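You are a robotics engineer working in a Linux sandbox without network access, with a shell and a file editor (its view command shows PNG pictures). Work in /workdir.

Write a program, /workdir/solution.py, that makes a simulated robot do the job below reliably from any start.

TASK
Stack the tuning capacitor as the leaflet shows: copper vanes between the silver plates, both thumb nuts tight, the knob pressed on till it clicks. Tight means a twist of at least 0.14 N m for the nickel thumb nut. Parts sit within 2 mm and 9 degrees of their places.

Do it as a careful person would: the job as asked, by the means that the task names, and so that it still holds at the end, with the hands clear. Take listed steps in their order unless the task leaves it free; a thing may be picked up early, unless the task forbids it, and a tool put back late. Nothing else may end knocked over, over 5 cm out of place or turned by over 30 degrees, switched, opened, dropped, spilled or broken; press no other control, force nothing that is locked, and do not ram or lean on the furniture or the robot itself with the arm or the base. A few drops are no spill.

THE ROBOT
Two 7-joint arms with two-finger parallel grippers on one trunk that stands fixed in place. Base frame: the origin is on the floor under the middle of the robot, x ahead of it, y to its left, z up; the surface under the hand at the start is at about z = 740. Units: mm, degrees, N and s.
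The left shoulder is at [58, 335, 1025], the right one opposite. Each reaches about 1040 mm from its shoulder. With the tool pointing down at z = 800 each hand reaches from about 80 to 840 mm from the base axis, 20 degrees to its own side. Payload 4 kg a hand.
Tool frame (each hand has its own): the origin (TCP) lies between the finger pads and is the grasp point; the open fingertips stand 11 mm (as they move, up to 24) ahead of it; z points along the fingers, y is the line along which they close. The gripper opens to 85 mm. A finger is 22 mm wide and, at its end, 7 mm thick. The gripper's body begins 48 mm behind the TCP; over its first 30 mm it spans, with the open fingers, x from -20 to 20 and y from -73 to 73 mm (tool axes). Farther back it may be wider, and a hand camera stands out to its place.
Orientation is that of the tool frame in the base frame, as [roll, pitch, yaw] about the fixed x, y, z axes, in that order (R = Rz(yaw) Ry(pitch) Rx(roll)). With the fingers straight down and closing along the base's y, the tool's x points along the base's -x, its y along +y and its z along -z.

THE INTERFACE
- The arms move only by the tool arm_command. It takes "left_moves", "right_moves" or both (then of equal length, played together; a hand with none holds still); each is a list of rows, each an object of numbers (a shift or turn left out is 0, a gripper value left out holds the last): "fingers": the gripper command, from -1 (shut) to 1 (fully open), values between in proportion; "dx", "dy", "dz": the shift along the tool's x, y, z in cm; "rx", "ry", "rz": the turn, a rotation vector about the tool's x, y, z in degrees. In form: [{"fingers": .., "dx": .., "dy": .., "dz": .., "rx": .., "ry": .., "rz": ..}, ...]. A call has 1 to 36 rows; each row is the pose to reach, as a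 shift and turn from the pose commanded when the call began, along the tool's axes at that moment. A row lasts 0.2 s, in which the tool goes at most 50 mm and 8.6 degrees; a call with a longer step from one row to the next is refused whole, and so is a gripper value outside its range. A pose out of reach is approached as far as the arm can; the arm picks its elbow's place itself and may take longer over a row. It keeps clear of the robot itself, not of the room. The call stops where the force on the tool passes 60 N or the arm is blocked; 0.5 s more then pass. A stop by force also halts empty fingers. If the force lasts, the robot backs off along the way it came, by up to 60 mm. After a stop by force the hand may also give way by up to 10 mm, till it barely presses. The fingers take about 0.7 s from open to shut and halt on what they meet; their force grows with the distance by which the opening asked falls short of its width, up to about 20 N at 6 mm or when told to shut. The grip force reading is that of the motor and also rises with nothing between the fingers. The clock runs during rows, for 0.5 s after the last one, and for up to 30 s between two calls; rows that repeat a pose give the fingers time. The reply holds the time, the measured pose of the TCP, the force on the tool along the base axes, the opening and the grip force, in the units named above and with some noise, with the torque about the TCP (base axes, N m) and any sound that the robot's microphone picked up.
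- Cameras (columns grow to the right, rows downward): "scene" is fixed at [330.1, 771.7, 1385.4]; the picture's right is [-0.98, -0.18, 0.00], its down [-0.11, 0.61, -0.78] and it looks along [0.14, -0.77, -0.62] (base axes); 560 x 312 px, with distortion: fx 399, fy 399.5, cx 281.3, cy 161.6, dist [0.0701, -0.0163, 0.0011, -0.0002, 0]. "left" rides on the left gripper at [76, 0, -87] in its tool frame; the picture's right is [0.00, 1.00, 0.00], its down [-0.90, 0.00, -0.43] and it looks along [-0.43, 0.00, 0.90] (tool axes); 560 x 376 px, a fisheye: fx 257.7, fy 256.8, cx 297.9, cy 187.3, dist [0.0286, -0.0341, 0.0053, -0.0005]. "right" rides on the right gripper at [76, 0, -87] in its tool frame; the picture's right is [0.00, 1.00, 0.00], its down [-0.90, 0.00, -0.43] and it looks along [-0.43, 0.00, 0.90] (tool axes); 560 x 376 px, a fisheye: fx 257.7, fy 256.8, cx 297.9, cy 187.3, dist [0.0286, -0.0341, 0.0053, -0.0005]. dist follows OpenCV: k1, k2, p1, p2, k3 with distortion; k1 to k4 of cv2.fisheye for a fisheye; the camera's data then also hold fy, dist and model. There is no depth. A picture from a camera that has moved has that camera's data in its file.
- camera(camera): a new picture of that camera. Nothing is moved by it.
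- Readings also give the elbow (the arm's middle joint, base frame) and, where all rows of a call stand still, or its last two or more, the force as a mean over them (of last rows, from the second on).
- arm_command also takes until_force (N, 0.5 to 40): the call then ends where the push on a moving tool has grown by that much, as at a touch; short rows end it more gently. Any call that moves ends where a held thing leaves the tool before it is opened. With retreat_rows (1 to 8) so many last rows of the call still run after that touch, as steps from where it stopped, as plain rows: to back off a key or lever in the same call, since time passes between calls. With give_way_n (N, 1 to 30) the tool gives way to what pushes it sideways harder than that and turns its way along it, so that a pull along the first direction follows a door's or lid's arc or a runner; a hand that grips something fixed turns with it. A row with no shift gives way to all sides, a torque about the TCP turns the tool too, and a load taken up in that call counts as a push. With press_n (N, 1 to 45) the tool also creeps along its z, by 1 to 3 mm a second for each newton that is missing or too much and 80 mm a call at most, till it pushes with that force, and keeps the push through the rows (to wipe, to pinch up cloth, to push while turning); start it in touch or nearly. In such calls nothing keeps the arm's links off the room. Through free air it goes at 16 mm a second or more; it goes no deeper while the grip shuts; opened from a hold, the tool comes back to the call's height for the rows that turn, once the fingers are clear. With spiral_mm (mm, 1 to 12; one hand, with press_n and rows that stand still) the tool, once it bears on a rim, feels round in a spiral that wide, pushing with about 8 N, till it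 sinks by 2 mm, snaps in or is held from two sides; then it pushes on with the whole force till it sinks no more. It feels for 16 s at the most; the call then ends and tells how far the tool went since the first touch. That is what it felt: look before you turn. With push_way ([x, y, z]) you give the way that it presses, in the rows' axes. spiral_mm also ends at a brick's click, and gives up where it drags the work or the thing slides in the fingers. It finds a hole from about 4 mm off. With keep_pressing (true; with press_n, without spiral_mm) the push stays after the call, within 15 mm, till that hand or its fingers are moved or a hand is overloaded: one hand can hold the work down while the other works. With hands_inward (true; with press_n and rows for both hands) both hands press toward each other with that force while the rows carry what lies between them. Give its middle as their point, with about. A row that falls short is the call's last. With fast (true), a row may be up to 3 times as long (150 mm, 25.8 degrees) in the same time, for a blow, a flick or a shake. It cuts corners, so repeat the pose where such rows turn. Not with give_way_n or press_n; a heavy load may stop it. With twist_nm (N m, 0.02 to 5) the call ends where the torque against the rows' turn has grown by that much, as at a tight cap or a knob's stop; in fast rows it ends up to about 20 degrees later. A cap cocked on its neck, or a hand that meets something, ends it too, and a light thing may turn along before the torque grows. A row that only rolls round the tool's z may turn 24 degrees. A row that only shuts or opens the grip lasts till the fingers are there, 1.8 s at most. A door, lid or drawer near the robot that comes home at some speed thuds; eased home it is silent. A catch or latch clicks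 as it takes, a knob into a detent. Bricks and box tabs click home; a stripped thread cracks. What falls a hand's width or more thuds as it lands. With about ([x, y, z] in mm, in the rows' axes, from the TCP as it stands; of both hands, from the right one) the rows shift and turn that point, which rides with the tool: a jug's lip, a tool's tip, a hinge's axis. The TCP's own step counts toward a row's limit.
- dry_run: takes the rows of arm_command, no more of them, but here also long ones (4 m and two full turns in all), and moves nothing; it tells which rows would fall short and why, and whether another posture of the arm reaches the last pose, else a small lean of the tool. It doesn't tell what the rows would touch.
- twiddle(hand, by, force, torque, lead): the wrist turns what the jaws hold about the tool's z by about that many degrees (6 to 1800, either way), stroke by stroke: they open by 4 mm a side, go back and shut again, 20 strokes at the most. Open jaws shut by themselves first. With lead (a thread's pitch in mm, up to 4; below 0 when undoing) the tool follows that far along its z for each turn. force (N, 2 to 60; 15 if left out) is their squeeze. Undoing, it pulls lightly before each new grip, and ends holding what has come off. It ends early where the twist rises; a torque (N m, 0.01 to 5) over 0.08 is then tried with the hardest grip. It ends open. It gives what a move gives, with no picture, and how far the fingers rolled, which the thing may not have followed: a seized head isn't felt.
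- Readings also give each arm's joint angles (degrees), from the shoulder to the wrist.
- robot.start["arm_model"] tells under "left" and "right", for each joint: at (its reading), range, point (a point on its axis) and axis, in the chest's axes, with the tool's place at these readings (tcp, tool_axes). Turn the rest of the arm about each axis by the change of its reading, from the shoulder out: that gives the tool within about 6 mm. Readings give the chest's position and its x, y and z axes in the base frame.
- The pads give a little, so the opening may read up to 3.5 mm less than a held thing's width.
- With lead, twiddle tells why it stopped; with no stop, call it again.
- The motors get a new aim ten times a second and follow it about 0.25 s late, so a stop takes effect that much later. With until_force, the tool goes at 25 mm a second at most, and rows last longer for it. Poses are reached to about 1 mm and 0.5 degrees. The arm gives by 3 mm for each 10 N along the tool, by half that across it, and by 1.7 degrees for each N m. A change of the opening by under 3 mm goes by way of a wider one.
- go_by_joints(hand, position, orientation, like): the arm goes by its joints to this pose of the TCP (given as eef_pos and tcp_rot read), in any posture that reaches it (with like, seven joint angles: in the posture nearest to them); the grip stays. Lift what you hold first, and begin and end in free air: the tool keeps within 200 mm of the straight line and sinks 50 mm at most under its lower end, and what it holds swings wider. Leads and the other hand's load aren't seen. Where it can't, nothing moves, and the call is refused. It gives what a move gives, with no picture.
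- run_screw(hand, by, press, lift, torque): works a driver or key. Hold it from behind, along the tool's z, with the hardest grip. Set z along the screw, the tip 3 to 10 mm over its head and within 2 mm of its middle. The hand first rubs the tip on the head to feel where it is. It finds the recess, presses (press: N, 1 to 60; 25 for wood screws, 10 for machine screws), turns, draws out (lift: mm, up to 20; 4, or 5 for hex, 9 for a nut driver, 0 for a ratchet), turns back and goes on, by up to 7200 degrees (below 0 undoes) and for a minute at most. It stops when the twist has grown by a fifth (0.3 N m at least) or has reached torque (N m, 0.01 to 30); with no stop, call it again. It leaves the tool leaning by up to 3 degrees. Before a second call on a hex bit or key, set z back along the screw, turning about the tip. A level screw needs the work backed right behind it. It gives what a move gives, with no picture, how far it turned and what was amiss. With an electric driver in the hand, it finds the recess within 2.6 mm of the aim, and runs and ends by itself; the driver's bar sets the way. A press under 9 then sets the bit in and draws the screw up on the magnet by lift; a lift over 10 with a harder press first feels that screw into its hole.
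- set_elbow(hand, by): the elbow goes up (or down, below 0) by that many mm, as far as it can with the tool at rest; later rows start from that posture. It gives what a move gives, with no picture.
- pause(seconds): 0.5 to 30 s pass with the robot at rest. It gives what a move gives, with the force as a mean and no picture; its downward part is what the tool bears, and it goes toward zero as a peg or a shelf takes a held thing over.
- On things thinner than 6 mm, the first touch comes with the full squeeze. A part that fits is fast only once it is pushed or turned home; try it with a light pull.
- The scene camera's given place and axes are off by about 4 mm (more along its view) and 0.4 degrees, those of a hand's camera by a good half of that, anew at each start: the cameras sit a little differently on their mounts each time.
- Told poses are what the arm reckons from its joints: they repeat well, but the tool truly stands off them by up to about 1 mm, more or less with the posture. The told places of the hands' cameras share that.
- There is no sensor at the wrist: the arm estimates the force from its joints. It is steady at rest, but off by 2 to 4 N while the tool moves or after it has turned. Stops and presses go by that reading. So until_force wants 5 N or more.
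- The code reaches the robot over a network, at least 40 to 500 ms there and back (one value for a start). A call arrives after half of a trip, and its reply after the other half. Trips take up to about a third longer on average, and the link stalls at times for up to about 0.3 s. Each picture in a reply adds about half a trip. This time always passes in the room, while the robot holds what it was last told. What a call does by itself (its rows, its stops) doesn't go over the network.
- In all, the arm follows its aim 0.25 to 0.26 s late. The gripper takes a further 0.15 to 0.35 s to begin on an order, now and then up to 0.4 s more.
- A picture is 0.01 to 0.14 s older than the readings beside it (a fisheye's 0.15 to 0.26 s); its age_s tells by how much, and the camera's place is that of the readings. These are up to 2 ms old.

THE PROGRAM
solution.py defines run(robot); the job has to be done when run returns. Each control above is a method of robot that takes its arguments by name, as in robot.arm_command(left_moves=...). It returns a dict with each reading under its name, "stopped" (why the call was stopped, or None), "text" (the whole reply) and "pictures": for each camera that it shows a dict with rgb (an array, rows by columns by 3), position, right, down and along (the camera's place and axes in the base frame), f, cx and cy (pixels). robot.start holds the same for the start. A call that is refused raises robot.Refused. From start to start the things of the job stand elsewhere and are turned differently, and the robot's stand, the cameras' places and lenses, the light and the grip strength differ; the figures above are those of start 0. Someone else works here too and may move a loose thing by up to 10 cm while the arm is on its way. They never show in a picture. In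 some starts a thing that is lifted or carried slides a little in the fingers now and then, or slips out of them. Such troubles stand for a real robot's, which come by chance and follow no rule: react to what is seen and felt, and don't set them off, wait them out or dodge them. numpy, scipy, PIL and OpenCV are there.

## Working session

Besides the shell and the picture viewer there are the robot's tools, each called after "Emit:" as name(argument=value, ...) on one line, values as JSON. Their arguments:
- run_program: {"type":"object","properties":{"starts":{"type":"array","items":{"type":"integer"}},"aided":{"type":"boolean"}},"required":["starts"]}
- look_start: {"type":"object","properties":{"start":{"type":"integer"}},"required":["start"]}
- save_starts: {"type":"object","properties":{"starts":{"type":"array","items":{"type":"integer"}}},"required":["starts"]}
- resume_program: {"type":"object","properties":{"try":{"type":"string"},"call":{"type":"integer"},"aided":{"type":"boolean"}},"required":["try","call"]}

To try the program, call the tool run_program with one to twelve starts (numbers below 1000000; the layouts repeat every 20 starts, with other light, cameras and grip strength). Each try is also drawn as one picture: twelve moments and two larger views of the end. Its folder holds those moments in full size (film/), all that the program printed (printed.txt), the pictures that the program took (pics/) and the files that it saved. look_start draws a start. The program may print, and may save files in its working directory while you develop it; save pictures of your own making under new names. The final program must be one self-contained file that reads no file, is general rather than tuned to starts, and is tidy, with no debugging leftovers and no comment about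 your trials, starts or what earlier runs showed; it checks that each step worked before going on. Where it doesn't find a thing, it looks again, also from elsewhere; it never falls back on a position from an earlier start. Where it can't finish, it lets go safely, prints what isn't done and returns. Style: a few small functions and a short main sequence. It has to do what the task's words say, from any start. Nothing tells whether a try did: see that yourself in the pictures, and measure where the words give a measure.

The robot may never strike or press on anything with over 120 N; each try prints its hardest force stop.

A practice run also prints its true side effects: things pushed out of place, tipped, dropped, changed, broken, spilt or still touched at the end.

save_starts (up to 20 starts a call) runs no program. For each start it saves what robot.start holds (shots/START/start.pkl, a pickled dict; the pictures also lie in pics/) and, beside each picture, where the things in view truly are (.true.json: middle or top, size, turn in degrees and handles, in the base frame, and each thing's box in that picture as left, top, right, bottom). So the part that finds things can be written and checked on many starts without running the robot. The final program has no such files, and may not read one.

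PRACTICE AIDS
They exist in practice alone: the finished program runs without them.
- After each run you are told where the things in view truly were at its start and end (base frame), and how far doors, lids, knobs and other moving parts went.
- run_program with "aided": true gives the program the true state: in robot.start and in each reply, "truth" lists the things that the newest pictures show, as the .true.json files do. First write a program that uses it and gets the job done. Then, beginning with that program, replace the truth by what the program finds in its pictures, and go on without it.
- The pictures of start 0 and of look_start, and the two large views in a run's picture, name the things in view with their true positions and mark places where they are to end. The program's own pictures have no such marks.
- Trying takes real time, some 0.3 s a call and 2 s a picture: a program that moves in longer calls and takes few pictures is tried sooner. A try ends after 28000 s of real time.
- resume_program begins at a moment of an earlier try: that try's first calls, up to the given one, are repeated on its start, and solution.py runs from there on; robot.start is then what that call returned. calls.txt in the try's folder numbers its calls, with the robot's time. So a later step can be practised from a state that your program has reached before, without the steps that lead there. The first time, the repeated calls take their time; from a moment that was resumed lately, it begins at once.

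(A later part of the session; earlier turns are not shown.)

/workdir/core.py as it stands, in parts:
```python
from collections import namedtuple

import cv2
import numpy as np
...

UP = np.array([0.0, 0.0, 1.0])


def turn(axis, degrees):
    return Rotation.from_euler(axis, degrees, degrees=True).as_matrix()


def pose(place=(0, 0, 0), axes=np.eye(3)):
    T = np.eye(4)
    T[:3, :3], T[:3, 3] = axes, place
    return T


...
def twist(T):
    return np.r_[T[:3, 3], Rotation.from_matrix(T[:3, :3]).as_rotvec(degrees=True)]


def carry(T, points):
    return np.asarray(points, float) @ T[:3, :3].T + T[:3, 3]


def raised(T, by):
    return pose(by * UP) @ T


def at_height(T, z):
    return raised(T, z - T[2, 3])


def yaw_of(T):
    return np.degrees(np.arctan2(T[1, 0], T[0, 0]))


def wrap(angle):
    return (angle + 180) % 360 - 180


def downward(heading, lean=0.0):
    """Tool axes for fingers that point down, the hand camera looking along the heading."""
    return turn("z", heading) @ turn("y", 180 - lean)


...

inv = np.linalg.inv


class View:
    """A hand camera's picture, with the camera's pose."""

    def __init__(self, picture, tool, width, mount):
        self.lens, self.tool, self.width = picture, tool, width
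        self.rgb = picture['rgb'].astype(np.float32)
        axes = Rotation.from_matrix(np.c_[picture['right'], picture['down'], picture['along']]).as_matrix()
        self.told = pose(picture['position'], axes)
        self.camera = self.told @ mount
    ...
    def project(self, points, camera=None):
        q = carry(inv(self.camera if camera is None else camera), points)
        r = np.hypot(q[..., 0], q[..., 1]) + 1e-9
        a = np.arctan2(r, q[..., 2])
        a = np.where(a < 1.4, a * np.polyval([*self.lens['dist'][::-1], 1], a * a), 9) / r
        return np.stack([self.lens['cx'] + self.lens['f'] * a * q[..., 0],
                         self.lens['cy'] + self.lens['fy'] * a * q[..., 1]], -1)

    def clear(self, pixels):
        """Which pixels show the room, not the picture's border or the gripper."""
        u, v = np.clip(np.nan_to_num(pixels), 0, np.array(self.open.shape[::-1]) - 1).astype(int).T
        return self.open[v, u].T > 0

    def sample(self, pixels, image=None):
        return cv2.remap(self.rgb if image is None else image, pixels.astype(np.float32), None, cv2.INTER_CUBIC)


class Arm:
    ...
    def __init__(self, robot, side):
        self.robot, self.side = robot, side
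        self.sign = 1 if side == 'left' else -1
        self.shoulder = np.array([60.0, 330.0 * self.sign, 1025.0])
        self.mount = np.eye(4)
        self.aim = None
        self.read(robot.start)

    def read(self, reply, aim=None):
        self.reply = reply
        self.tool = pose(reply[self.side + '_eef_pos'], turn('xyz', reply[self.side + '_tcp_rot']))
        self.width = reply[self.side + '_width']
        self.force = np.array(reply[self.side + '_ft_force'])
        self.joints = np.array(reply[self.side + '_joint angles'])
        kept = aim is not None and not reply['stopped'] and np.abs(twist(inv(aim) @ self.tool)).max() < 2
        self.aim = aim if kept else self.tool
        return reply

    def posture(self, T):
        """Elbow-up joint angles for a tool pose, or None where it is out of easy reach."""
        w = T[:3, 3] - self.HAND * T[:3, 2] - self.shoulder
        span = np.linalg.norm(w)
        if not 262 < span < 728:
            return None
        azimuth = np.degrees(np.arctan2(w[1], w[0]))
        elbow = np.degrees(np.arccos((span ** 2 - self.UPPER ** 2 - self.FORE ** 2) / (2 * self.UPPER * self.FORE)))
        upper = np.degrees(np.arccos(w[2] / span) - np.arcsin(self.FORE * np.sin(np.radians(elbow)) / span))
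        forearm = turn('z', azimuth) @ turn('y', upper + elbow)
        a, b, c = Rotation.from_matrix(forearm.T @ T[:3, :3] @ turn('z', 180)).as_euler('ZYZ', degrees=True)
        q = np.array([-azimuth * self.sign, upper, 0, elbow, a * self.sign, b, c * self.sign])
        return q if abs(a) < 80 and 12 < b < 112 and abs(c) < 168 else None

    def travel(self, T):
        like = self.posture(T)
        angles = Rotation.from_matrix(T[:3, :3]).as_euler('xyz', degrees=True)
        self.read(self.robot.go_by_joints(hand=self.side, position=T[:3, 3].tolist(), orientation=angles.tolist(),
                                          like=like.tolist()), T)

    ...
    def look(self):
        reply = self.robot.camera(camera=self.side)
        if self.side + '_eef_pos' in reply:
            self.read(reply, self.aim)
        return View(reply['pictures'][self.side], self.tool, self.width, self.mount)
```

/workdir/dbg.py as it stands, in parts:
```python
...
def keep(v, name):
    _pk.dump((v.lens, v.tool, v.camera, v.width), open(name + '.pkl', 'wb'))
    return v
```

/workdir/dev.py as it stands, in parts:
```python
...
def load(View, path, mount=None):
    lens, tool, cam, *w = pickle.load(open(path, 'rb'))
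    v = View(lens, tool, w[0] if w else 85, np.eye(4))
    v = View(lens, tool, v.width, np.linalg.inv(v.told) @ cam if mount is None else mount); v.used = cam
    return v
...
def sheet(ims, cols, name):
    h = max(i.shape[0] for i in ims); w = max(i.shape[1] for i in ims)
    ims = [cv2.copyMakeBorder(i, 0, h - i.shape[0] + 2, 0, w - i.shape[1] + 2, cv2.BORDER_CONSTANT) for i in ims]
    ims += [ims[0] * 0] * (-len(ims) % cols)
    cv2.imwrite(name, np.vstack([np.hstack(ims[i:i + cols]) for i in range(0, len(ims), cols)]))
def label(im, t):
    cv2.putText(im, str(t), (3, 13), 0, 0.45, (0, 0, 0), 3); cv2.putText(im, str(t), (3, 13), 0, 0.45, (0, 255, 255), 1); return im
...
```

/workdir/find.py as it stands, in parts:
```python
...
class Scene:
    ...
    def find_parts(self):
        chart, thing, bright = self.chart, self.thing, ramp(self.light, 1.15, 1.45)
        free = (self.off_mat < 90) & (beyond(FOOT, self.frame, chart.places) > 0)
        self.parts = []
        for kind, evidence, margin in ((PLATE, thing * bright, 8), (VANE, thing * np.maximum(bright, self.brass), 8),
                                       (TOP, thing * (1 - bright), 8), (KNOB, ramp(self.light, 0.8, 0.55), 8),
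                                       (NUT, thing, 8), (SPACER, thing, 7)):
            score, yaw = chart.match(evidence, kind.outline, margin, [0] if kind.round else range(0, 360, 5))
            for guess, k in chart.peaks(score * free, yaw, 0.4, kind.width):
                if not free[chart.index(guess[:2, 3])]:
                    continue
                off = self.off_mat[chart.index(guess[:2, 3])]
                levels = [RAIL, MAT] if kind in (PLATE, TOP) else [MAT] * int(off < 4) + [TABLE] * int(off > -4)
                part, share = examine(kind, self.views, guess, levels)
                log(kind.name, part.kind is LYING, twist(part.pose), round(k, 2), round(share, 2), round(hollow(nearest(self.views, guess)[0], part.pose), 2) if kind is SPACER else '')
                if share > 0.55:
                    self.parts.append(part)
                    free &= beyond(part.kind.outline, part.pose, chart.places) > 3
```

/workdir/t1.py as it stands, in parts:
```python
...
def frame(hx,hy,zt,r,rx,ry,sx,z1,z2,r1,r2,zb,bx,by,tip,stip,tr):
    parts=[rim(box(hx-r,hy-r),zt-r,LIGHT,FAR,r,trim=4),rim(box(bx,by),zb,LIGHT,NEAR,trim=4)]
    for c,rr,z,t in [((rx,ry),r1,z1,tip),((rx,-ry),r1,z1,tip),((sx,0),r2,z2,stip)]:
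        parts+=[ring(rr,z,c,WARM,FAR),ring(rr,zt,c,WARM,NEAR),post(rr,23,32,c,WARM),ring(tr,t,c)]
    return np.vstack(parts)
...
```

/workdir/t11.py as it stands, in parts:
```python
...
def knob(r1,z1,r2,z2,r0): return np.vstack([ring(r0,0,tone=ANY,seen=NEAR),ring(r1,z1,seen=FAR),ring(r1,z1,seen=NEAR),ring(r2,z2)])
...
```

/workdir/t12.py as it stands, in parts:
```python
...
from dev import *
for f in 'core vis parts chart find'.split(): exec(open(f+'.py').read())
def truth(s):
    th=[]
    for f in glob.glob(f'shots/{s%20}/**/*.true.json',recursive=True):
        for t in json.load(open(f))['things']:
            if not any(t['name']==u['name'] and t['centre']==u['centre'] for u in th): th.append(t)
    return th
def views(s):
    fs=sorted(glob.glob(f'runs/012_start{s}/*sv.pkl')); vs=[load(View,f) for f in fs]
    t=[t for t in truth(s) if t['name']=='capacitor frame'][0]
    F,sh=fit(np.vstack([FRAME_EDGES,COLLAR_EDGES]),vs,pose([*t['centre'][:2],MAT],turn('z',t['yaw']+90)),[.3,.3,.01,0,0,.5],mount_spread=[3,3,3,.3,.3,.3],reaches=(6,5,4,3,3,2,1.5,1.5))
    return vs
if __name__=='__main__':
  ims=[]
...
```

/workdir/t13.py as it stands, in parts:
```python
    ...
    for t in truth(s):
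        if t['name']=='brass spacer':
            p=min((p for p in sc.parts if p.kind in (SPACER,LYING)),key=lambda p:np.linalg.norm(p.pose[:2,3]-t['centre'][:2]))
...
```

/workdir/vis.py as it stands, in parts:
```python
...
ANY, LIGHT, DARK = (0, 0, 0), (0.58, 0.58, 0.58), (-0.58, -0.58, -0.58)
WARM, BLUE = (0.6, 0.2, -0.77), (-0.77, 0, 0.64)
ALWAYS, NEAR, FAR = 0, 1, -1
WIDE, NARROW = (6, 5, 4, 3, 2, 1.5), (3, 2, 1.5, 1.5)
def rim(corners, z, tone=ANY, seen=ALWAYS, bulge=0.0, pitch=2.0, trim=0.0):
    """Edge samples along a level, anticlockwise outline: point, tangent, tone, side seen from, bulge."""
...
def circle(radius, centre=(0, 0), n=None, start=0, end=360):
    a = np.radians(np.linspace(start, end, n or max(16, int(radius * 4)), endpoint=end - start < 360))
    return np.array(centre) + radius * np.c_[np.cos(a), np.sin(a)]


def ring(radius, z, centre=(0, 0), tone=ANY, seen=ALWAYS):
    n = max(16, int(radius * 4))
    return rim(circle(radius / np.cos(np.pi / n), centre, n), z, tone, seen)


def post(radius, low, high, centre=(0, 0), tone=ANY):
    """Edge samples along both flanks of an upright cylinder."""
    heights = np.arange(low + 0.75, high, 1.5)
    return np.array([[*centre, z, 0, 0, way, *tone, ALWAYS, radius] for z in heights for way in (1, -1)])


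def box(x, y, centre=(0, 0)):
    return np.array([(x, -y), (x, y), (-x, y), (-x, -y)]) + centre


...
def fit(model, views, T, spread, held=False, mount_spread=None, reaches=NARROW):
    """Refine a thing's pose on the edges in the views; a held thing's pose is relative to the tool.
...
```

View /workdir/v/p1.png

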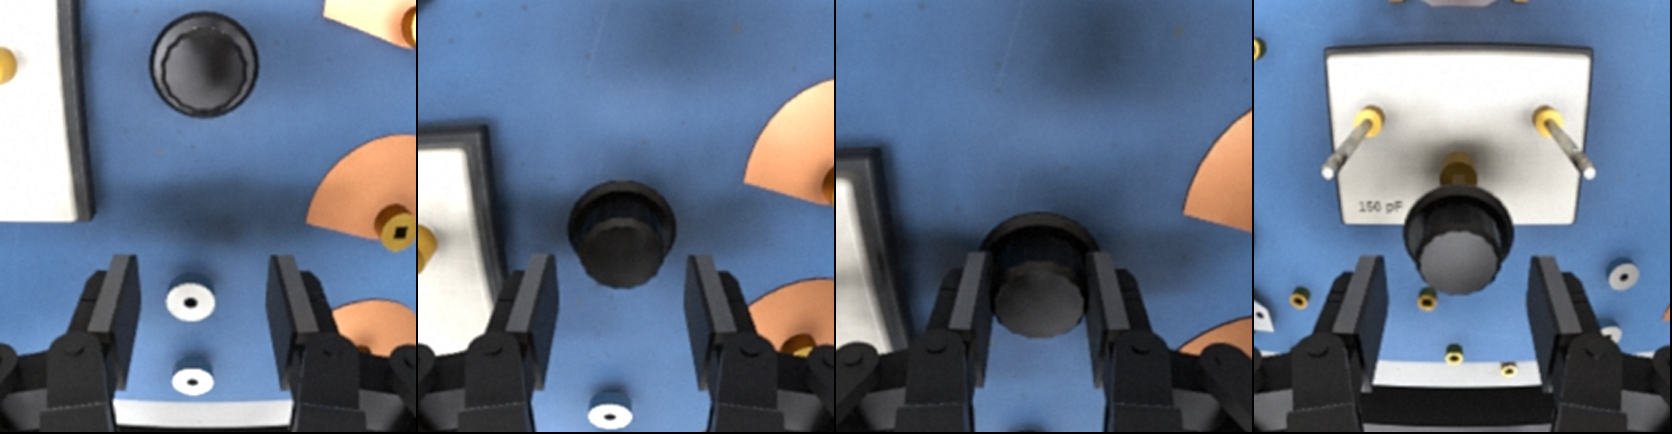

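```bash
mkdir -p /workdir/src && cd /workdir && mv core.py vis.py parts.py chart.py find.py old/../src/ 2>/dev/null; mkdir -p old2 && cp src/* old2/ && cd src && python - <<'E'
import re
s=open('core.py').read()
s=s.replace('''from collections import namedtuple

import cv2''','''"""Stacks a tuning capacitor: plates, spacers and vanes, then the top plate, two thumb nuts and the knob."""
from collections import Counter, namedtuple
from functools import lru_cache
from itertools import islice, product

import cv2''')
s=s.replace('''UP = np.array([0.0, 0.0, 1.0])
''','''
class Mishap(Exception):
    """A step did not go as planned."""


# ---------------------------------------------------------------- poses (mm, degrees)

UP = np.array([0.0, 0.0, 1.0])
inv = np.linalg.inv
''')
s=s.replace('''def wrap(angle):
    return (angle + 180) % 360 - 180


''','''def tilt_of(T):
    return np.degrees(np.arccos(min(abs(T[2, 2]), 1)))


def turned(T, yaw):
    return T @ pose(axes=turn('z', yaw))


# ---------------------------------------------------------------- the robot

''')
s=s.replace('turn("z", heading) @ turn("y", 180 - lean)',"turn('z', heading) @ turn('y', 180 - lean)")
s=s.replace('''inv = np.linalg.inv


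class View''','class View')
s=s.replace('''        forearm = turn('z', azimuth) @ turn('y', upper + elbow)
        a, b, c = Rotation.from_matrix(forearm.T @ T[:3, :3] @ turn('z', 180)).as_euler('ZYZ', degrees=True)
''','''        M = turn('yz', [upper + elbow, azimuth]).T @ T[:3, :3]
        a, b, c = np.degrees([np.arctan2(M[1, 2], M[0, 2]), np.arccos(min(M[2, 2], 1)), np.arctan2(-M[2, 1], M[2, 0])])
''')
s=s.replace('''        self.aim = None
        self.read''','''        self.park = pose([380, 480 * self.sign, 1080], downward(-90 * self.sign))
        self.calibrated = False
        self.read''')
s=s.replace('''        self.force = np.array(reply[self.side + '_ft_force'])
        self.joints = np.array(reply[self.side + '_joint angles'])
''','''        self.force = np.array(reply[self.side + '_ft_force'])  # dev
''')
s=s.replace('''        like = self.posture(T)
        angles''','''        like = self.posture(T)
        if like is None:
            raise Mishap('a place is out of reach')
        angles''')
s=s.replace('''        return View(reply['pictures'][self.side], self.tool, self.width, self.mount)''','''        keep(View(reply['pictures'][self.side], self.tool, self.width, self.mount))  # dev
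        return View(reply['pictures'][self.side], self.tool, self.width, self.mount)''')
open('core.py','w').write(s)
E
cat > parts.py <<'E'


# ---------------------------------------------------------------- the kit (x runs from the shaft to the rods)

TABLE, MAT, RAIL = 740.0, 751.0, 760.4
RODS, SHAFT, ROD_TOP, SHAFT_TOP, BASE_TOP = [(15, 45), (15, -45)], (-13, 0), 100.5, 103.0, 21.3
ALL_ROUND = range(0, 360, 15)

Hold = namedtuple('Hold', 'x ys top deepest width headings')
Part = namedtuple('Part', 'kind pose')


def mirrored(half):
    return np.array([(x, -y) for x, y in half[::-1]] + half, float)


class Kind:
    """A kind of part: its body as (outline, height) pairs, its edges, the height of the plainest ones, and its holds."""

    def __init__(self, name, solids, edges, level, holds=(), round_=False):
        self.name, self.solids, self.edges, self.level = name, solids, np.vstack(edges), level
        self.holds, self.round = holds, round_
        self.outline = solids[0][0]
        self.radius = np.linalg.norm(self.outline, axis=1).max()


MAT_OUTLINE = box(164.7, 280)
MAT_EDGES = rim(MAT_OUTLINE, 0, BLUE, pitch=6, trim=4)
COLLARS = [(RODS[0], 6.9, 31.8), (RODS[1], 6.9, 31.8), (SHAFT, 9.4, 37.8)]
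COLLAR_EDGES = np.vstack([edges for c, r, z in COLLARS for edges in (
    ring(r, z + 0.7, c, WARM, FAR), ring(r, BASE_TOP, c, WARM, NEAR), post(r, 22, 31, c, WARM))])
FRAME = Kind('frame', [(box(53, 72), BASE_TOP), *[(circle(r, c), z) for c, r, z in COLLARS],
                       *[(circle(3, c), ROD_TOP) for c in RODS], (circle(3.5, SHAFT), SHAFT_TOP)],
             [rim(box(45.3, 64.3), 17.6, LIGHT, FAR, bulge=3.6, trim=3), rim(box(48.7, 67.6), 14.8, LIGHT, NEAR, trim=4),
              *[ring(2, ROD_TOP, c) for c in RODS], ring(2, SHAFT_TOP, SHAFT),
              *[post(3, 87.5, 98.5, c) for c in (*RODS, SHAFT)]], 15)

PLATE_OUTLINE = mirrored([(20.1, 36.1), (6.2, 53.1), (-16, 53.1)])
PLATE = Kind('silver plate', [(PLATE_OUTLINE, 1.5)],
             [rim(PLATE_OUTLINE, 1.5, trim=1), ring(3.1, 1.5, (0, 45)), ring(3.1, 1.5, (0, -45))], 1.5,
             [Hold(2, (0, 4, -4, 7, -7, 14, -14, 23, -23, 26, -26), 1.5, -6.5, 36, (90, -90))])

VANE_OUTLINE = np.vstack([circle(42.1, n=25, start=-90, end=90), [(-9.1, 8), (-9.1, -8)]])
VANE = Kind('copper vane', [(VANE_OUTLINE, 1.8), (circle(9.5), 11.5)],
            [rim(VANE_OUTLINE, 1.8, pitch=2.5), ring(9.5, 11.9), rim(box(3.1, 3.1), 11.9, DARK, pitch=1, trim=0.7)], 1.8,
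            [Hold(0, (0,), 11.9, 3, 19, ALL_ROUND)])

TOP_OUTLINE = mirrored([(10.1, 54.9), (-13.8, 54.9), (-40.8, 13)])
TOP = Kind('top plate', [(TOP_OUTLINE, 6), (circle(8.1, (-28, 0)), 13)],
           [rim(TOP_OUTLINE, 6, seen=FAR, trim=1), rim(TOP_OUTLINE, 0, seen=NEAR, trim=1), ring(3.4, 6, (0, 45)),
            ring(3.4, 6, (0, -45)), ring(8.1, 13, (-28, 0), WARM), ring(3.2, 13, (-28, 0), DARK)], 6,
           [Hold(-15.4, (0, 6, -6, 12, -12), 6, -6.5, 51, (90, -90))])

SPACER = Kind('spacer', [(circle(6.6), 10)],
              [ring(6.6, 10), ring(3.7, 10, tone=DARK), ring(6.3, 0, seen=NEAR), post(6.4, 1, 9)], 10,
              [Hold(0, (0,), 10, 1, 13, ALL_ROUND)], True)
LYING = Kind('spacer', [(box(5.2, 6.6), 13)],
             [[x, 0, 6.5, way, 0, 0, *WARM, ALWAYS, 6.5] for x in np.linspace(-4, 4, 7) for way in (1, -1)]
             + [[5.1 * way, 6.5 * s, 6.5 + 6.5 * c, 0, way * c, -way * s, *WARM, ALWAYS, 0]
                for c, s in circle(1, n=9, start=-55, end=55) for way in (1, -1)], 10,
             [Hold(0, (0,), 6.5, 1, 13, (0, 180)), Hold(0, (0,), 13, 1, 10.4, (90, -90))])
NUT = Kind('thumb nut', [(circle(11.5), 13.5)], [ring(10.95, 13.5), ring(3.03, 13.5, tone=DARK), ring(10.7, 0, seen=NEAR)],
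           13.5, [Hold(0, (0,), 13.5, 2.5, 22, ALL_ROUND)], True)
KNOB = Kind('knob', [(circle(21), 5), (circle(15), 19)], [ring(20.9, 0.3, tone=DARK), ring(14.7, 17.8)], 8,
            [Hold(0, (0,), 18, 6, 30, ALL_ROUND)], True)


def leaflet():
    """The parts in the leaflet's order, each with its seat on the frame."""
    for layer in range(4):
        z = 31.8 + 11.5 * layer
        yield Part(PLATE, pose([15, 0, z]))
        yield from (Part(SPACER, pose([*rod, z + 1.5])) for rod in RODS)
        yield Part(VANE, pose([*SHAFT, z + 6])) if layer < 3 else Part(TOP, pose([15, 0, z + 11.5]))
    yield from (Part(NUT, pose([*rod, 83.8])) for rod in RODS)
    yield Part(KNOB, pose([*SHAFT, 91.3]))
E
cat > chart.py <<'E'


# ---------------------------------------------------------------- finding the things

class Chart:
    """A square of the bench as seen from straight above, blended from the views that look down on it most steeply."""

    def __init__(self, views, centre, half, z, cell=1.0):
        self.z, self.cell, self.corner = z, cell, np.array(centre[:2], float) - half
        steps = np.arange(0, 2 * half + cell / 2, cell)
        self.places = self.corner + np.stack(np.meshgrid(steps, steps, indexing='ij'), -1)
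        points = np.dstack([self.places, np.full(self.places.shape[:2], float(z))])
        total, colour = 1e-12, 0
        for view in views:
            pixels = view.project(points)
            sight = view.camera[:3, 3] - points
            weight = view.clear(pixels) * (sight[..., 2] / np.linalg.norm(sight, axis=2)) ** 16
            total, colour = total + weight, colour + weight[..., None] * view.sample(pixels)
        self.seen = total > 1e-6
        self.rgb = np.maximum(colour / total[..., None], 0)
        self.blue = (self.rgb[..., 2] - self.rgb[..., 0]) / (self.rgb.sum(2) + 30)

    def index(self, places):
        cells = np.round((np.asarray(places)[..., :2] - self.corner) / self.cell).astype(int)
        return tuple(np.moveaxis(np.clip(cells, 0, len(self.places) - 1), -1, 0))

    def grain(self):
        """For each cell the direction in which the colour changes, as a complex number of twice that angle."""
        gx, gy = np.gradient(np.log(cv2.GaussianBlur(self.rgb, (0, 0), 0.9) + 40), axis=(0, 1))
        grain = np.sum((gx + 1j * gy) ** 2, 2)
        return grain / (np.abs(grain) + 0.0016) * self.seen

    def search(self, edges, yaws, apart):
        """The poses at which the chart's edges run like the given ones, best first."""
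        edges, grain = edges[edges[:, 5] == 0], self.grain()
        n = int(np.linalg.norm(edges[:, :2], axis=1).max() / self.cell) + 3
        score, best = np.zeros(grain.shape), np.zeros(grain.shape)
        for yaw in yaws:
            R, kernel = turn('z', yaw)[:2, :2], np.zeros((2 * n + 1, 2 * n + 1), complex)
            cells = np.round(edges[:, :2] @ R.T / self.cell).astype(int) + n
            np.add.at(kernel, tuple(cells.T), -(edges[:, 3:5] @ R.T @ [1, 1j]) ** 2 / len(edges))
            here = sum(cv2.filter2D(f(grain).astype(np.float32), -1, f(kernel).astype(np.float32)) for f in (np.real, np.imag))
            score, best = np.maximum(score, here), np.where(here > score, yaw, best)
        while score.max() > 0.4:
            cell = np.unravel_index(score.argmax(), score.shape)
            self.score = score[cell]  # dev
            yield pose([*self.places[cell], self.z], turn('z', best[cell]))
            score[np.linalg.norm(self.places - self.places[cell], axis=2) < apart] = 0


def beyond(outline, T, places):
    """How far places lie outside a convex outline that stands at a pose (below 0: inside)."""
    corners = carry(T, np.c_[outline, np.zeros(len(outline))])[:, :2]
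    sides = np.roll(corners, -1, 0) - corners
    normals = sides[:, ::-1] * (1, -1) / np.linalg.norm(sides, axis=1)[:, None]
    return np.max(places[..., :2] @ normals.T - np.sum(corners * normals, 1), -1)


def nearest(views, T, count=3):
    """The views that show a place from closest by."""
    shown = [view for view in views if view.clear(view.project(T[None, :3, 3]))[0]]
    return sorted(shown, key=lambda view: np.linalg.norm(view.camera[:3, 3] - T[:3, 3]))[:count]


def along_sight(view, T, z):
    """The pose at another height that shows at the same place in a view."""
    sight = T[:3, 3] - view.camera[:3, 3]
    return pose(sight * (z - T[2, 3]) / sight[2]) @ T


def spread(kind, shift, rise=0.0, tilt=0.0):
    return [shift, shift, rise, tilt, tilt, 0 if kind.round else 3 * shift if kind is LYING else shift]


def best_of(fits):
    return max(fits, key=lambda fitted: fitted[1], default=(None, 0.0))


def colours(view, P, radius):
    return view.sample(view.project(carry(P, np.c_[circle(radius, n=12), np.full(12, SPACER.level)]))[None])[0]


def upright(view, P):
    """Whether a spacer shows its dark bore from above."""
    return colours(view, P, 1.5).mean() < 0.6 * np.percentile(colours(view, P, 5.2).mean(1), 30)


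def gleam(views, P):
    """The direction of the gleam that runs along a lying spacer."""
    patch = Chart(views, P[:2, 3], 3, P[2, 3] + 11, 0.5)
    gx, gy = np.gradient(patch.rgb.mean(2))
    return np.degrees(np.angle(np.sum((gx + 1j * gy) ** 2))) / 2 + 90


def examine(kind, views, guesses):
    """Fit a part from the best of some guesses, level or else askew: (part, share of its edges that are there)."""
    P, share = best_of(fit(kind.edges, views, T, spread(kind, 4), reaches=WIDE) for T in guesses)
    if kind is SPACER and not upright(views[0], P):
        kind = LYING
        P, share = best_of(fit(kind.edges, views, pose(T[:3, 3], turn('z', gleam(views[:2], T))), spread(kind, 3), reaches=WIDE)
                           for T in guesses)
    elif not kind.round and kind is not LYING:
        askew, better = fit(kind.edges, views, P, spread(kind, 4, 8, 10), reaches=WIDE)
        if better > share + 0.1:
            P, share = askew, better
    return Part(kind, P), share


def find_mat(views):
    guesses = Chart(views, (550, 50), 600, MAT, 4).search(MAT_EDGES, range(-90, 90, 2), 30)
    M, share = best_of(fit(MAT_EDGES, views, T, [6, 6, 0, 0, 0, 2], reaches=WIDE) for T in islice(guesses, 4))
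    log('mat', M is not None and twist(M), round(share, 2))  # dev
    return M if share > 0.4 else None


def find_frame(views, mat, edges):
    guesses = Chart(views, mat[:2, 3], 360, MAT + FRAME.level, 2).search(FRAME.edges[FRAME.edges[:, 2] < 30], range(0, 180, 3), 40)
    guesses = [turned(at_height(T, MAT), yaw) for T in islice(guesses, 3) for yaw in (0, 180)]
    F, share = best_of(fit(edges, nearest(views, T, 4), T, [5, 5, 0, 0, 0, 3], reaches=WIDE) for T in guesses)
    log('frame', F is not None and twist(F), round(share, 2))  # dev
    return F if share > 0.35 else None


def find_parts(views, mat, frame, wanted):
    """The loose parts on and round the mat, up to the wanted number of each kind."""
    parts = []
    for kind in (PLATE, TOP, VANE, KNOB, NUT, SPACER):
        if not wanted[kind]:
            continue
        chart = Chart(views, mat[:2, 3], 380, MAT + kind.level + 9 * (kind in (PLATE, TOP)), 1 if kind.radius < 15 else 2)
        found = []
        for T in islice(chart.search(kind.edges, [0] if kind.round else range(0, 360, 4), 0.9 * kind.radius), 40):
            off, near = beyond(MAT_OUTLINE, mat, T[:3, 3]), nearest(views, T)
            taken = kind.radius < 25 and any(beyond(k.outline, P, T[:3, 3]) < 2 for k, P in [(FRAME, frame), *parts])
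            if off > 100 or not near or taken or beyond(FRAME.outline, frame, T[:3, 3]) < -25:
                continue
            levels = [RAIL] * (kind in (PLATE, TOP)) + [MAT] * int(off < 8) + [TABLE] * int(off > -8)
            part, share = examine(kind, near, [raised(along_sight(near[0], T, z + kind.level), -kind.level) for z in levels])
            red, green, blue = colours(near[0], part.pose, 5).mean(0)  # dev
            log('  found', kind.name, part.kind is LYING, twist(part.pose), round(chart.score, 2), round(share, 2), np.array([red, green, blue]).round())  # dev
            if share > (0.35 if part.kind is LYING else 0.55):
                found.append(part)
            if len(found) == wanted[kind]:
                break
        parts += found
    return parts
E
rm -f find.py; cd .. && cat > t16.py <<'E'
import pickle,time,glob,sys,json
from dev import *
for f in 'core vis parts chart'.split(): exec(open('src/'+f+'.py').read())
def truth(s):
    th=[]
    for f in glob.glob(f'shots/{s%20}/**/*.true.json',recursive=True):
        for t in json.load(open(f))['things']:
            if not any(t['name']==u['name'] and t['centre']==u['centre'] for u in th): th.append(t)
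    return th
rows=[]
def log(*a): rows.append(a)
VS=pickle.load(open('vs.pkl','rb'))
def scene(s):
    vs=[View(*a) for a in VS[s]]
    M=find_mat([load(View,f'runs/012_start{s}/001_over.pkl')]); M=fit(MAT_EDGES,vs,M,[6,6,0,0,0,2],reaches=(10,8)+WIDE)[0]
    F=find_frame(vs,M,np.vstack([FRAME.edges,COLLAR_EDGES]))
    return vs,M,F,find_parts(vs,M,F,Counter(p.kind for p in leaflet()))
if __name__=='__main__':
  out={}
  for s in VS:
    rows.clear(); t=time.time(); vs,M,F,parts=scene(s)
    out[s]=(M,F,[([PLATE,VANE,TOP,KNOB,NUT,SPACER,LYING].index(p.kind),p.pose) for p in parts])
    print(s,round(time.time()-t),'mat',rows[0][2],'frame',rows[1][2],[sum(p.kind is k for p in parts) for k in (PLATE,VANE,TOP,KNOB,NUT,SPACER,LYING)],'rej',sum(r[5]<=(.35 if r[2] else .55) for r in rows[2:]),'min',min(r[5] for r in rows[2:] if not r[2] and r[5]>.55))
    for t in truth(s):
        if t['name']=='brass spacer':
            p=min((p for p in parts if p.kind in (SPACER,LYING)),key=lambda p:np.linalg.norm(p.pose[:2,3]-t['centre'][:2]))
            d=carry(p.pose,[0,0,p.kind.solids[0][1]/2])-t['centre']
            if np.abs(d).max()>1.6 or (t['tilt']==90)!=(p.kind is LYING) or t['tilt']==90: print('    truth',t['centre'],t['tilt'],d.round(1),p.kind is LYING,round((yaw_of(p.pose)-t['yaw'])%180-90))
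  pickle.dump(out,open('sc.pkl','wb'))
E
python t16.py
```

```text
2 7 mat 0.95 frame 0.7 [4, 3, 1, 1, 2, 6, 2] rej 3 min 0.78
    truth [234.0, 320.0, 746.0] 90 [ 0.9 -0.6  0.5] True 1
    truth [257.0, 274.0, 746.0] 90 [ 1.3 -1.1  0.5] True -1
3 7 mat 1.0 frame 0.8 [4, 3, 1, 1, 2, 8, 0] rej 0 min 0.78
6 7 mat 0.64 frame 0.7 [4, 3, 1, 1, 2, 7, 1] rej 1 min 0.78
    truth [285.0, 69.0, 746.0] 90 [1.5 2.1 0.5] True -2
9 7 mat 0.97 frame 0.81 [4, 3, 1, 1, 2, 7, 1] rej 4 min 0.59
    truth [360.0, 28.0, 746.0] 90 [-2.  -2.8 -1. ] False 7
    truth [746.0, 341.0, 746.0] 90 [-0.6  0.5  0.5] True 1
10 7 mat 0.54 frame 0.8 [4, 3, 1, 1, 2, 7, 1] rej 2 min 0.81
    truth [731.0, -107.0, 746.0] 90 [ -5.5 191.9  -1. ] False -79
13 7 mat 0.6 frame 0.74 [4, 3, 1, 1, 2, 7, 1] rej 6 min 0.74
    truth [257.0, 169.0, 745.0] 0 [ 46.4 135.5  12.5] True 27
14 7 mat 0.54 frame 0.74 [4, 3, 1, 1, 2, 7, 1] rej 5 min 0.78
    truth [657.0, 236.0, 746.0] 90 [-30.1  39.4  10. ] False 0
15 7 mat 0.93 frame 0.82 [4, 3, 1, 1, 2, 7, 1] rej 3 min 0.8
    truth [479.0, 328.0, 746.0] 90 [1.1 0.5 0.5] True 4
16 7 mat 0.58 frame 0.8 [4, 3, 1, 1, 2, 6, 2] rej 0 min 0.74
    truth [680.0, 164.0, 746.0] 90 [-0.9 -0.5  0.5] True -3
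    truth [691.0, 80.0, 746.0] 90 [-0.2  0.7  0.5] True -1
18 8 mat 0.9 frame 0.71 [4, 3, 1, 1, 2, 7, 1] rej 2 min 0.76
    truth [462.0, 260.0, 746.0] 90 [ 1.8 -0.7  0.5] True 2
```

```bash
cd /workdir && cat > t17.py <<'E'
from t16 import *
ims=[]
for s in (9,10,13,14,2,6,16,18,15):
    rows.clear(); vs,M,F,parts=scene(s)
    tr=[t for t in truth(s) if t['name']=='brass spacer']
    for r in rows[2:]:
        if r[1]!='spacer': continue
        t=min(tr,key=lambda t:np.linalg.norm(r[3][:2]-t['centre'][:2])); d=np.linalg.norm(r[3][:2]-t['centre'][:2])
        if d>2 or r[2] or t['tilt']:
            if s in (9,10,13,14): print(s,'true' if d<8 else 'FALSE',t['tilt'] if d<8 else '',r[2],r[3][[0,1,2]].round(),*r[4:])
    for t in tr:
        if t['tilt'] or (s==13 and t['centre'][0]==257):
            T=pose(t['centre'])
            for v in nearest(vs,T,2):
                c=v.project(T[:3,3]); Mx=np.array([[5,0,-(c[0]-14)*5],[0,5,-(c[1]-14)*5]])
                ims.append(label(cv2.warpAffine(bgr(v.rgb),Mx,(140,140),flags=cv2.INTER_CUBIC),f"{s} {t['tilt']} {t['yaw']}"))
sheet(ims,10,'v/p1.png')
E
python t17.py
```

```text
9 true 90 True [745. 341. 740.] 0.68 0.62 [133.  99.  40.]
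9 FALSE  True [286. 292. 740.] 0.64 0.0 [100.  96.  87.]
9 FALSE  True [787. 366. 740.] 0.54 0.0 [63. 58. 50.]
9 FALSE  True [797. 364. 740.] 0.54 0.0 [67. 62. 54.]
9 FALSE  True [788. 352. 740.] 0.5 0.01 [70. 59. 51.]
9 true 90 False [358.  25. 740.] 0.5 0.59 [173. 151.  98.]
10 true 180 False [726.  85. 740.] 0.72 0.95 [231. 195. 113.]
10 FALSE  True [778. 185. 740.] 0.69 0.07 [81. 65. 59.]
10 FALSE  True [ 275. -164.  740.] 0.54 0.0 [109. 102.  95.]
10 FALSE  True [403. 202. 751.] 0.52 0.61 [163. 150. 138.]
13 FALSE  True [ 204. -125.  740.] 0.71 0.02 [88. 85. 79.]
13 FALSE  True [215. 245. 740.] 0.57 0.0 [78. 76. 71.]
13 FALSE  True [698. 217. 740.] 0.55 0.04 [173. 153. 120.]
13 FALSE  True [ 400. -298.  740.] 0.53 0.0 [137. 151. 150.]
13 FALSE  True [203.  10. 740.] 0.51 0.0 [74. 71. 66.]
13 FALSE  True [696. -58. 740.] 0.51 0.0 [51. 49. 45.]
13 FALSE  True [303. 305. 751.] 0.48 0.56 [142. 133. 121.]
14 FALSE  True [728. 275. 740.] 0.67 0.0 [46. 45. 43.]
14 FALSE  True [215. 234. 740.] 0.62 0.0 [100. 101.  98.]
14 FALSE  True [ 449. -248.  740.] 0.56 0.0 [ 95. 110. 119.]
14 FALSE  True [466. 502. 740.] 0.55 0.07 [23. 34. 43.]
14 FALSE  True [246. 288. 740.] 0.52 0.0 [94. 94. 92.]
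14 FALSE  True [353. 302. 751.] 0.5 0.53 [134. 131. 129.]
```

View /workdir/v/p1.png

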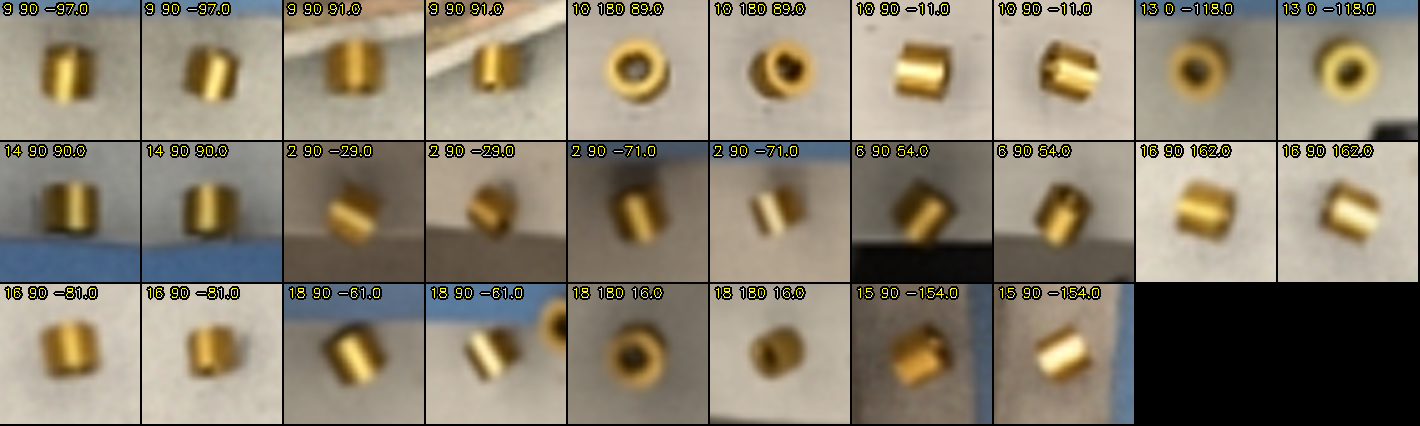

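```bash
cd /workdir && python - <<'E'
s=open('src/chart.py').read()
s=s.replace('''    def search(self, edges, yaws, apart):
''','''    def brass(self):
        """How much each cell looks like the middle of a small brass thing."""
        warm = np.clip(-self.blue / 0.15 - 0.4, 0, 1)
        return cv2.GaussianBlur(warm, (0, 0), 3.5 / self.cell) - cv2.GaussianBlur(warm, (0, 0), 9 / self.cell)

    def search(self, edges, yaws, apart, bonus=0):
''')
s=s.replace('''        while score.max() > 0.4:''','''        score += bonus
        while score.max() > 0.4:''')
s=s.replace('''def gleam(''','''def brassy(view, P):
    """Whether there is brass all over a lying spacer's back."""
    rgb = colours(view, P, 4.2)
    log('     brassy', np.percentile((rgb[:, 0] - rgb[:, 2]) / (rgb.sum(1) + 30), 20))  # dev
    return np.percentile((rgb[:, 0] - rgb[:, 2]) / (rgb.sum(1) + 30), 20) > 0.12


def gleam(''')
s=s.replace('''    if kind is SPACER and not upright(views[0], P):''','''    if kind is SPACER and not (share > 0.62 and upright(views[0], P)):''')
s=s.replace('''                           for T in guesses)
    elif''','''                           for T in guesses)
        share = (share + 0.3) * brassy(views[0], P)
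    elif''')
s=s.replace('''        for T in islice(chart.search(kind.edges, [0] if kind.round else range(0, 360, 4), 0.9 * kind.radius), 40):''','''        yaws, bonus = [0] if kind.round else range(0, 360, 4), chart.brass() if kind is SPACER else 0
        for T in islice(chart.search(kind.edges, yaws, max(10, 0.9 * kind.radius), bonus), 60):''')
s=s.replace('''            red, green, blue = colours(near[0], part.pose, 5).mean(0)  # dev
''','').replace(", np.array([red, green, blue]).round())  # dev",")  # dev")
s=s.replace("if share > (0.35 if part.kind is LYING else 0.55):","if share > 0.55:")
open('src/chart.py','w').write(s)
s=open('t16.py').read()
s=s.replace("    out[s]=","    br=[round(float(r[1]),2) for r in rows if 'brassy' in r[0]]; rows[:]=[r for r in rows if 'brassy' not in r[0]]\n    out[s]=").replace("(.35 if r[2] else .55)",".55").replace("if not r[2] and r[5]>.55))","if r[5]>.55),'minscore',min(r[4] for r in rows[2:] if r[5]>.55 and r[1]=='spacer'),br)")
open('t16.py','w').write(s)
E
python t16.py
```

```text
2 8 mat 0.95 frame 0.7 [4, 3, 1, 1, 2, 6, 2] rej 0 min 0.76 minscore 0.97 [0.26, 0.23]
    truth [234.0, 320.0, 746.0] 90 [ 0.9 -0.6  0.5] True -2
    truth [257.0, 274.0, 746.0] 90 [ 1.3 -1.1  0.5] True -1
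3 8 mat 1.0 frame 0.8 [4, 3, 1, 1, 2, 8, 0] rej 0 min 0.78 minscore 1.12 []
6 8 mat 0.64 frame 0.7 [4, 3, 1, 1, 2, 7, 1] rej 0 min 0.78 minscore 1.22 [0.23]
    truth [285.0, 69.0, 746.0] 90 [1.5 2.  0.5] True -2
9 9 mat 0.97 frame 0.81 [4, 3, 1, 1, 2, 6, 2] rej 0 min 0.77 minscore 0.95 [0.3, 0.27]
    truth [360.0, 28.0, 746.0] 90 [ 0.1 -0.   0.5] True 0
    truth [746.0, 341.0, 746.0] 90 [-0.6  0.5  0.5] True 1
10 9 mat 0.54 frame 0.8 [4, 3, 1, 1, 2, 7, 1] rej 0 min 0.81 minscore 0.93 [0.17]
    truth [731.0, -107.0, 746.0] 90 [ 0.7 -0.9  0.5] True 1
13 8 mat 0.6 frame 0.74 [4, 3, 1, 1, 2, 8, 0] rej 0 min 0.74 minscore 0.85 []
14 10 mat 0.54 frame 0.74 [4, 3, 1, 1, 2, 7, 0] rej 16 min 0.78 minscore 1.27 [0.06, -0.05, -0.1, 0.0, -0.0, -0.08, -0.2, 0.07, 0.0, -0.0, -0.01, 0.0, -0.0, -0.01, 0.02, 0.3]
    truth [657.0, 236.0, 746.0] 90 [-30.1  39.4  10. ] False 0
15 8 mat 0.93 frame 0.82 [4, 3, 1, 1, 2, 7, 1] rej 0 min 0.8 minscore 1.01 [0.31]
    truth [479.0, 328.0, 746.0] 90 [1.1 0.5 0.5] True 4
16 8 mat 0.58 frame 0.8 [4, 3, 1, 1, 2, 6, 2] rej 0 min 0.74 minscore 0.97 [0.27, 0.28]
    truth [680.0, 164.0, 746.0] 90 [-0.9 -0.5  0.5] True -3
    truth [691.0, 80.0, 746.0] 90 [-0.2  0.7  0.5] True -1
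18 8 mat 0.9 frame 0.71 [4, 3, 1, 1, 2, 7, 1] rej 0 min 0.76 minscore 1.14 [0.23]
    truth [462.0, 260.0, 746.0] 90 [ 1.8 -0.7  0.5] True 2
```

```bash
cd /workdir && cat > t17.py <<'E'
from t16 import *
rows.clear(); vs,M,F,parts=scene(14)
for r in rows[2:]:
    if r[1]=='spacer' and np.linalg.norm(r[3][:2]-[657,236])<30: print(*r)
c=Chart(vs,(657,236),30,MAT+10); b=c.brass(); print(b.max(), c.places[np.unravel_index(b.argmax(),b.shape)])
sheet([cv2.resize(bgr(c.rgb[::-1,::-1]),None,fx=5,fy=5),cv2.resize(bgr(np.dstack([b[::-1,::-1]*400]*3)),None,fx=5,fy=5)],2,'v/p1.png')
print([ (v.camera[:3,3].round()) for v in vs])
E
python t17.py
```

```text
  found spacer True [656.74 233.23 740.     0.     0.    -2.47] 0.86 0.0
0.3906457173747999 [655. 236.]
[array([ 386.,  326., 1030.]), array([ 386.,  136., 1030.]), array([ 386.,  -54., 1029.]), array([ 606.,  -54., 1030.]), array([ 605.,  136., 1030.]), array([ 606.,  326., 1030.])]
```

View /workdir/v/p1.png

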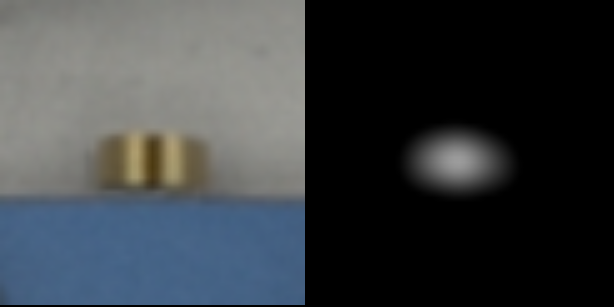

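```bash
cd /workdir && python - <<'E'
s=open('src/chart.py').read()
s=s.replace('''    def __init__(self, views, centre, half, z, cell=1.0):
        self.z, self.cell, self.corner = z, cell, np.array(centre[:2], float) - half
''','''    def __init__(self, views, centre, half, z, cell=1.0, mat=None):
        self.cell, self.corner = cell, np.array(centre[:2], float) - half
''')
s=s.replace('''        points = np.dstack([self.places, np.full(self.places.shape[:2], float(z))])
''','''        self.off_mat = np.zeros(self.places.shape[:2]) if mat is None else beyond(MAT_OUTLINE, mat, self.places)
        self.points = points = np.dstack([self.places, z - (MAT - TABLE) * (self.off_mat > 1)])
''')
s=s.replace("pose([*self.places[cell], self.z], turn","pose(self.points[cell], turn")
s=s.replace("1 if kind.radius < 15 else 2)","1 if kind.radius < 15 else 2, mat)")
s=s.replace("return M if share > 0.4 else None","return M if share > 0.25 else None")
open('src/chart.py','w').write(s)
E
python t16.py | cut -c1-150
```

```text
2 8 mat 0.95 frame 0.7 [4, 3, 1, 1, 2, 6, 2] rej 0 min 0.76 minscore 0.96 [0.26, 0.23]
    truth [234.0, 320.0, 746.0] 90 [ 0.9 -0.6  0.5] True -2
    truth [257.0, 274.0, 746.0] 90 [ 1.3 -1.1  0.5] True -2
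3 7 mat 1.0 frame 0.8 [4, 3, 1, 1, 2, 8, 0] rej 0 min 0.78 minscore 1.12 []
6 7 mat 0.64 frame 0.7 [4, 3, 1, 1, 2, 7, 1] rej 0 min 0.78 minscore 1.22 [0.24]
    truth [285.0, 69.0, 746.0] 90 [1.5 2.  0.5] True -3
9 6 mat 0.97 frame 0.81 [4, 3, 1, 1, 2, 6, 2] rej 0 min 0.77 minscore 0.99 [0.3, 0.15]
    truth [360.0, 28.0, 746.0] 90 [0.3 2.3 0.5] True -1
    truth [746.0, 341.0, 746.0] 90 [-0.7  0.4  0.5] True 1
10 8 mat 0.54 frame 0.8 [4, 3, 1, 1, 2, 7, 1] rej 0 min 0.81 minscore 0.99 [0.16]
    truth [731.0, -107.0, 746.0] 90 [ 0.8 -0.9  0.5] True 1
13 8 mat 0.6 frame 0.74 [4, 3, 1, 1, 2, 8, 0] rej 0 min 0.74 minscore 1.18 []
14 8 mat 0.54 frame 0.74 [4, 3, 1, 1, 2, 7, 1] rej 0 min 0.78 minscore 1.2 [0.22]
    truth [657.0, 236.0, 746.0] 90 [-0.3  0.2  0.5] True -2
15 8 mat 0.93 frame 0.82 [4, 3, 1, 1, 2, 7, 1] rej 0 min 0.8 minscore 1.01 [0.31]
    truth [479.0, 328.0, 746.0] 90 [1.2 0.4 0.5] True 2
16 8 mat 0.58 frame 0.8 [4, 3, 1, 1, 2, 6, 2] rej 0 min 0.74 minscore 0.97 [0.27, 0.28]
    truth [680.0, 164.0, 746.0] 90 [-0.9 -0.4  0.5] True -3
    truth [691.0, 80.0, 746.0] 90 [-0.2  0.7  0.5] True -1
18 8 mat 0.9 frame 0.71 [4, 3, 1, 1, 2, 7, 1] rej 0 min 0.76 minscore 1.0 [0.23]
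    truth [462.0, 260.0, 746.0] 90 [ 1.8 -0.6  0.5] True 2
```

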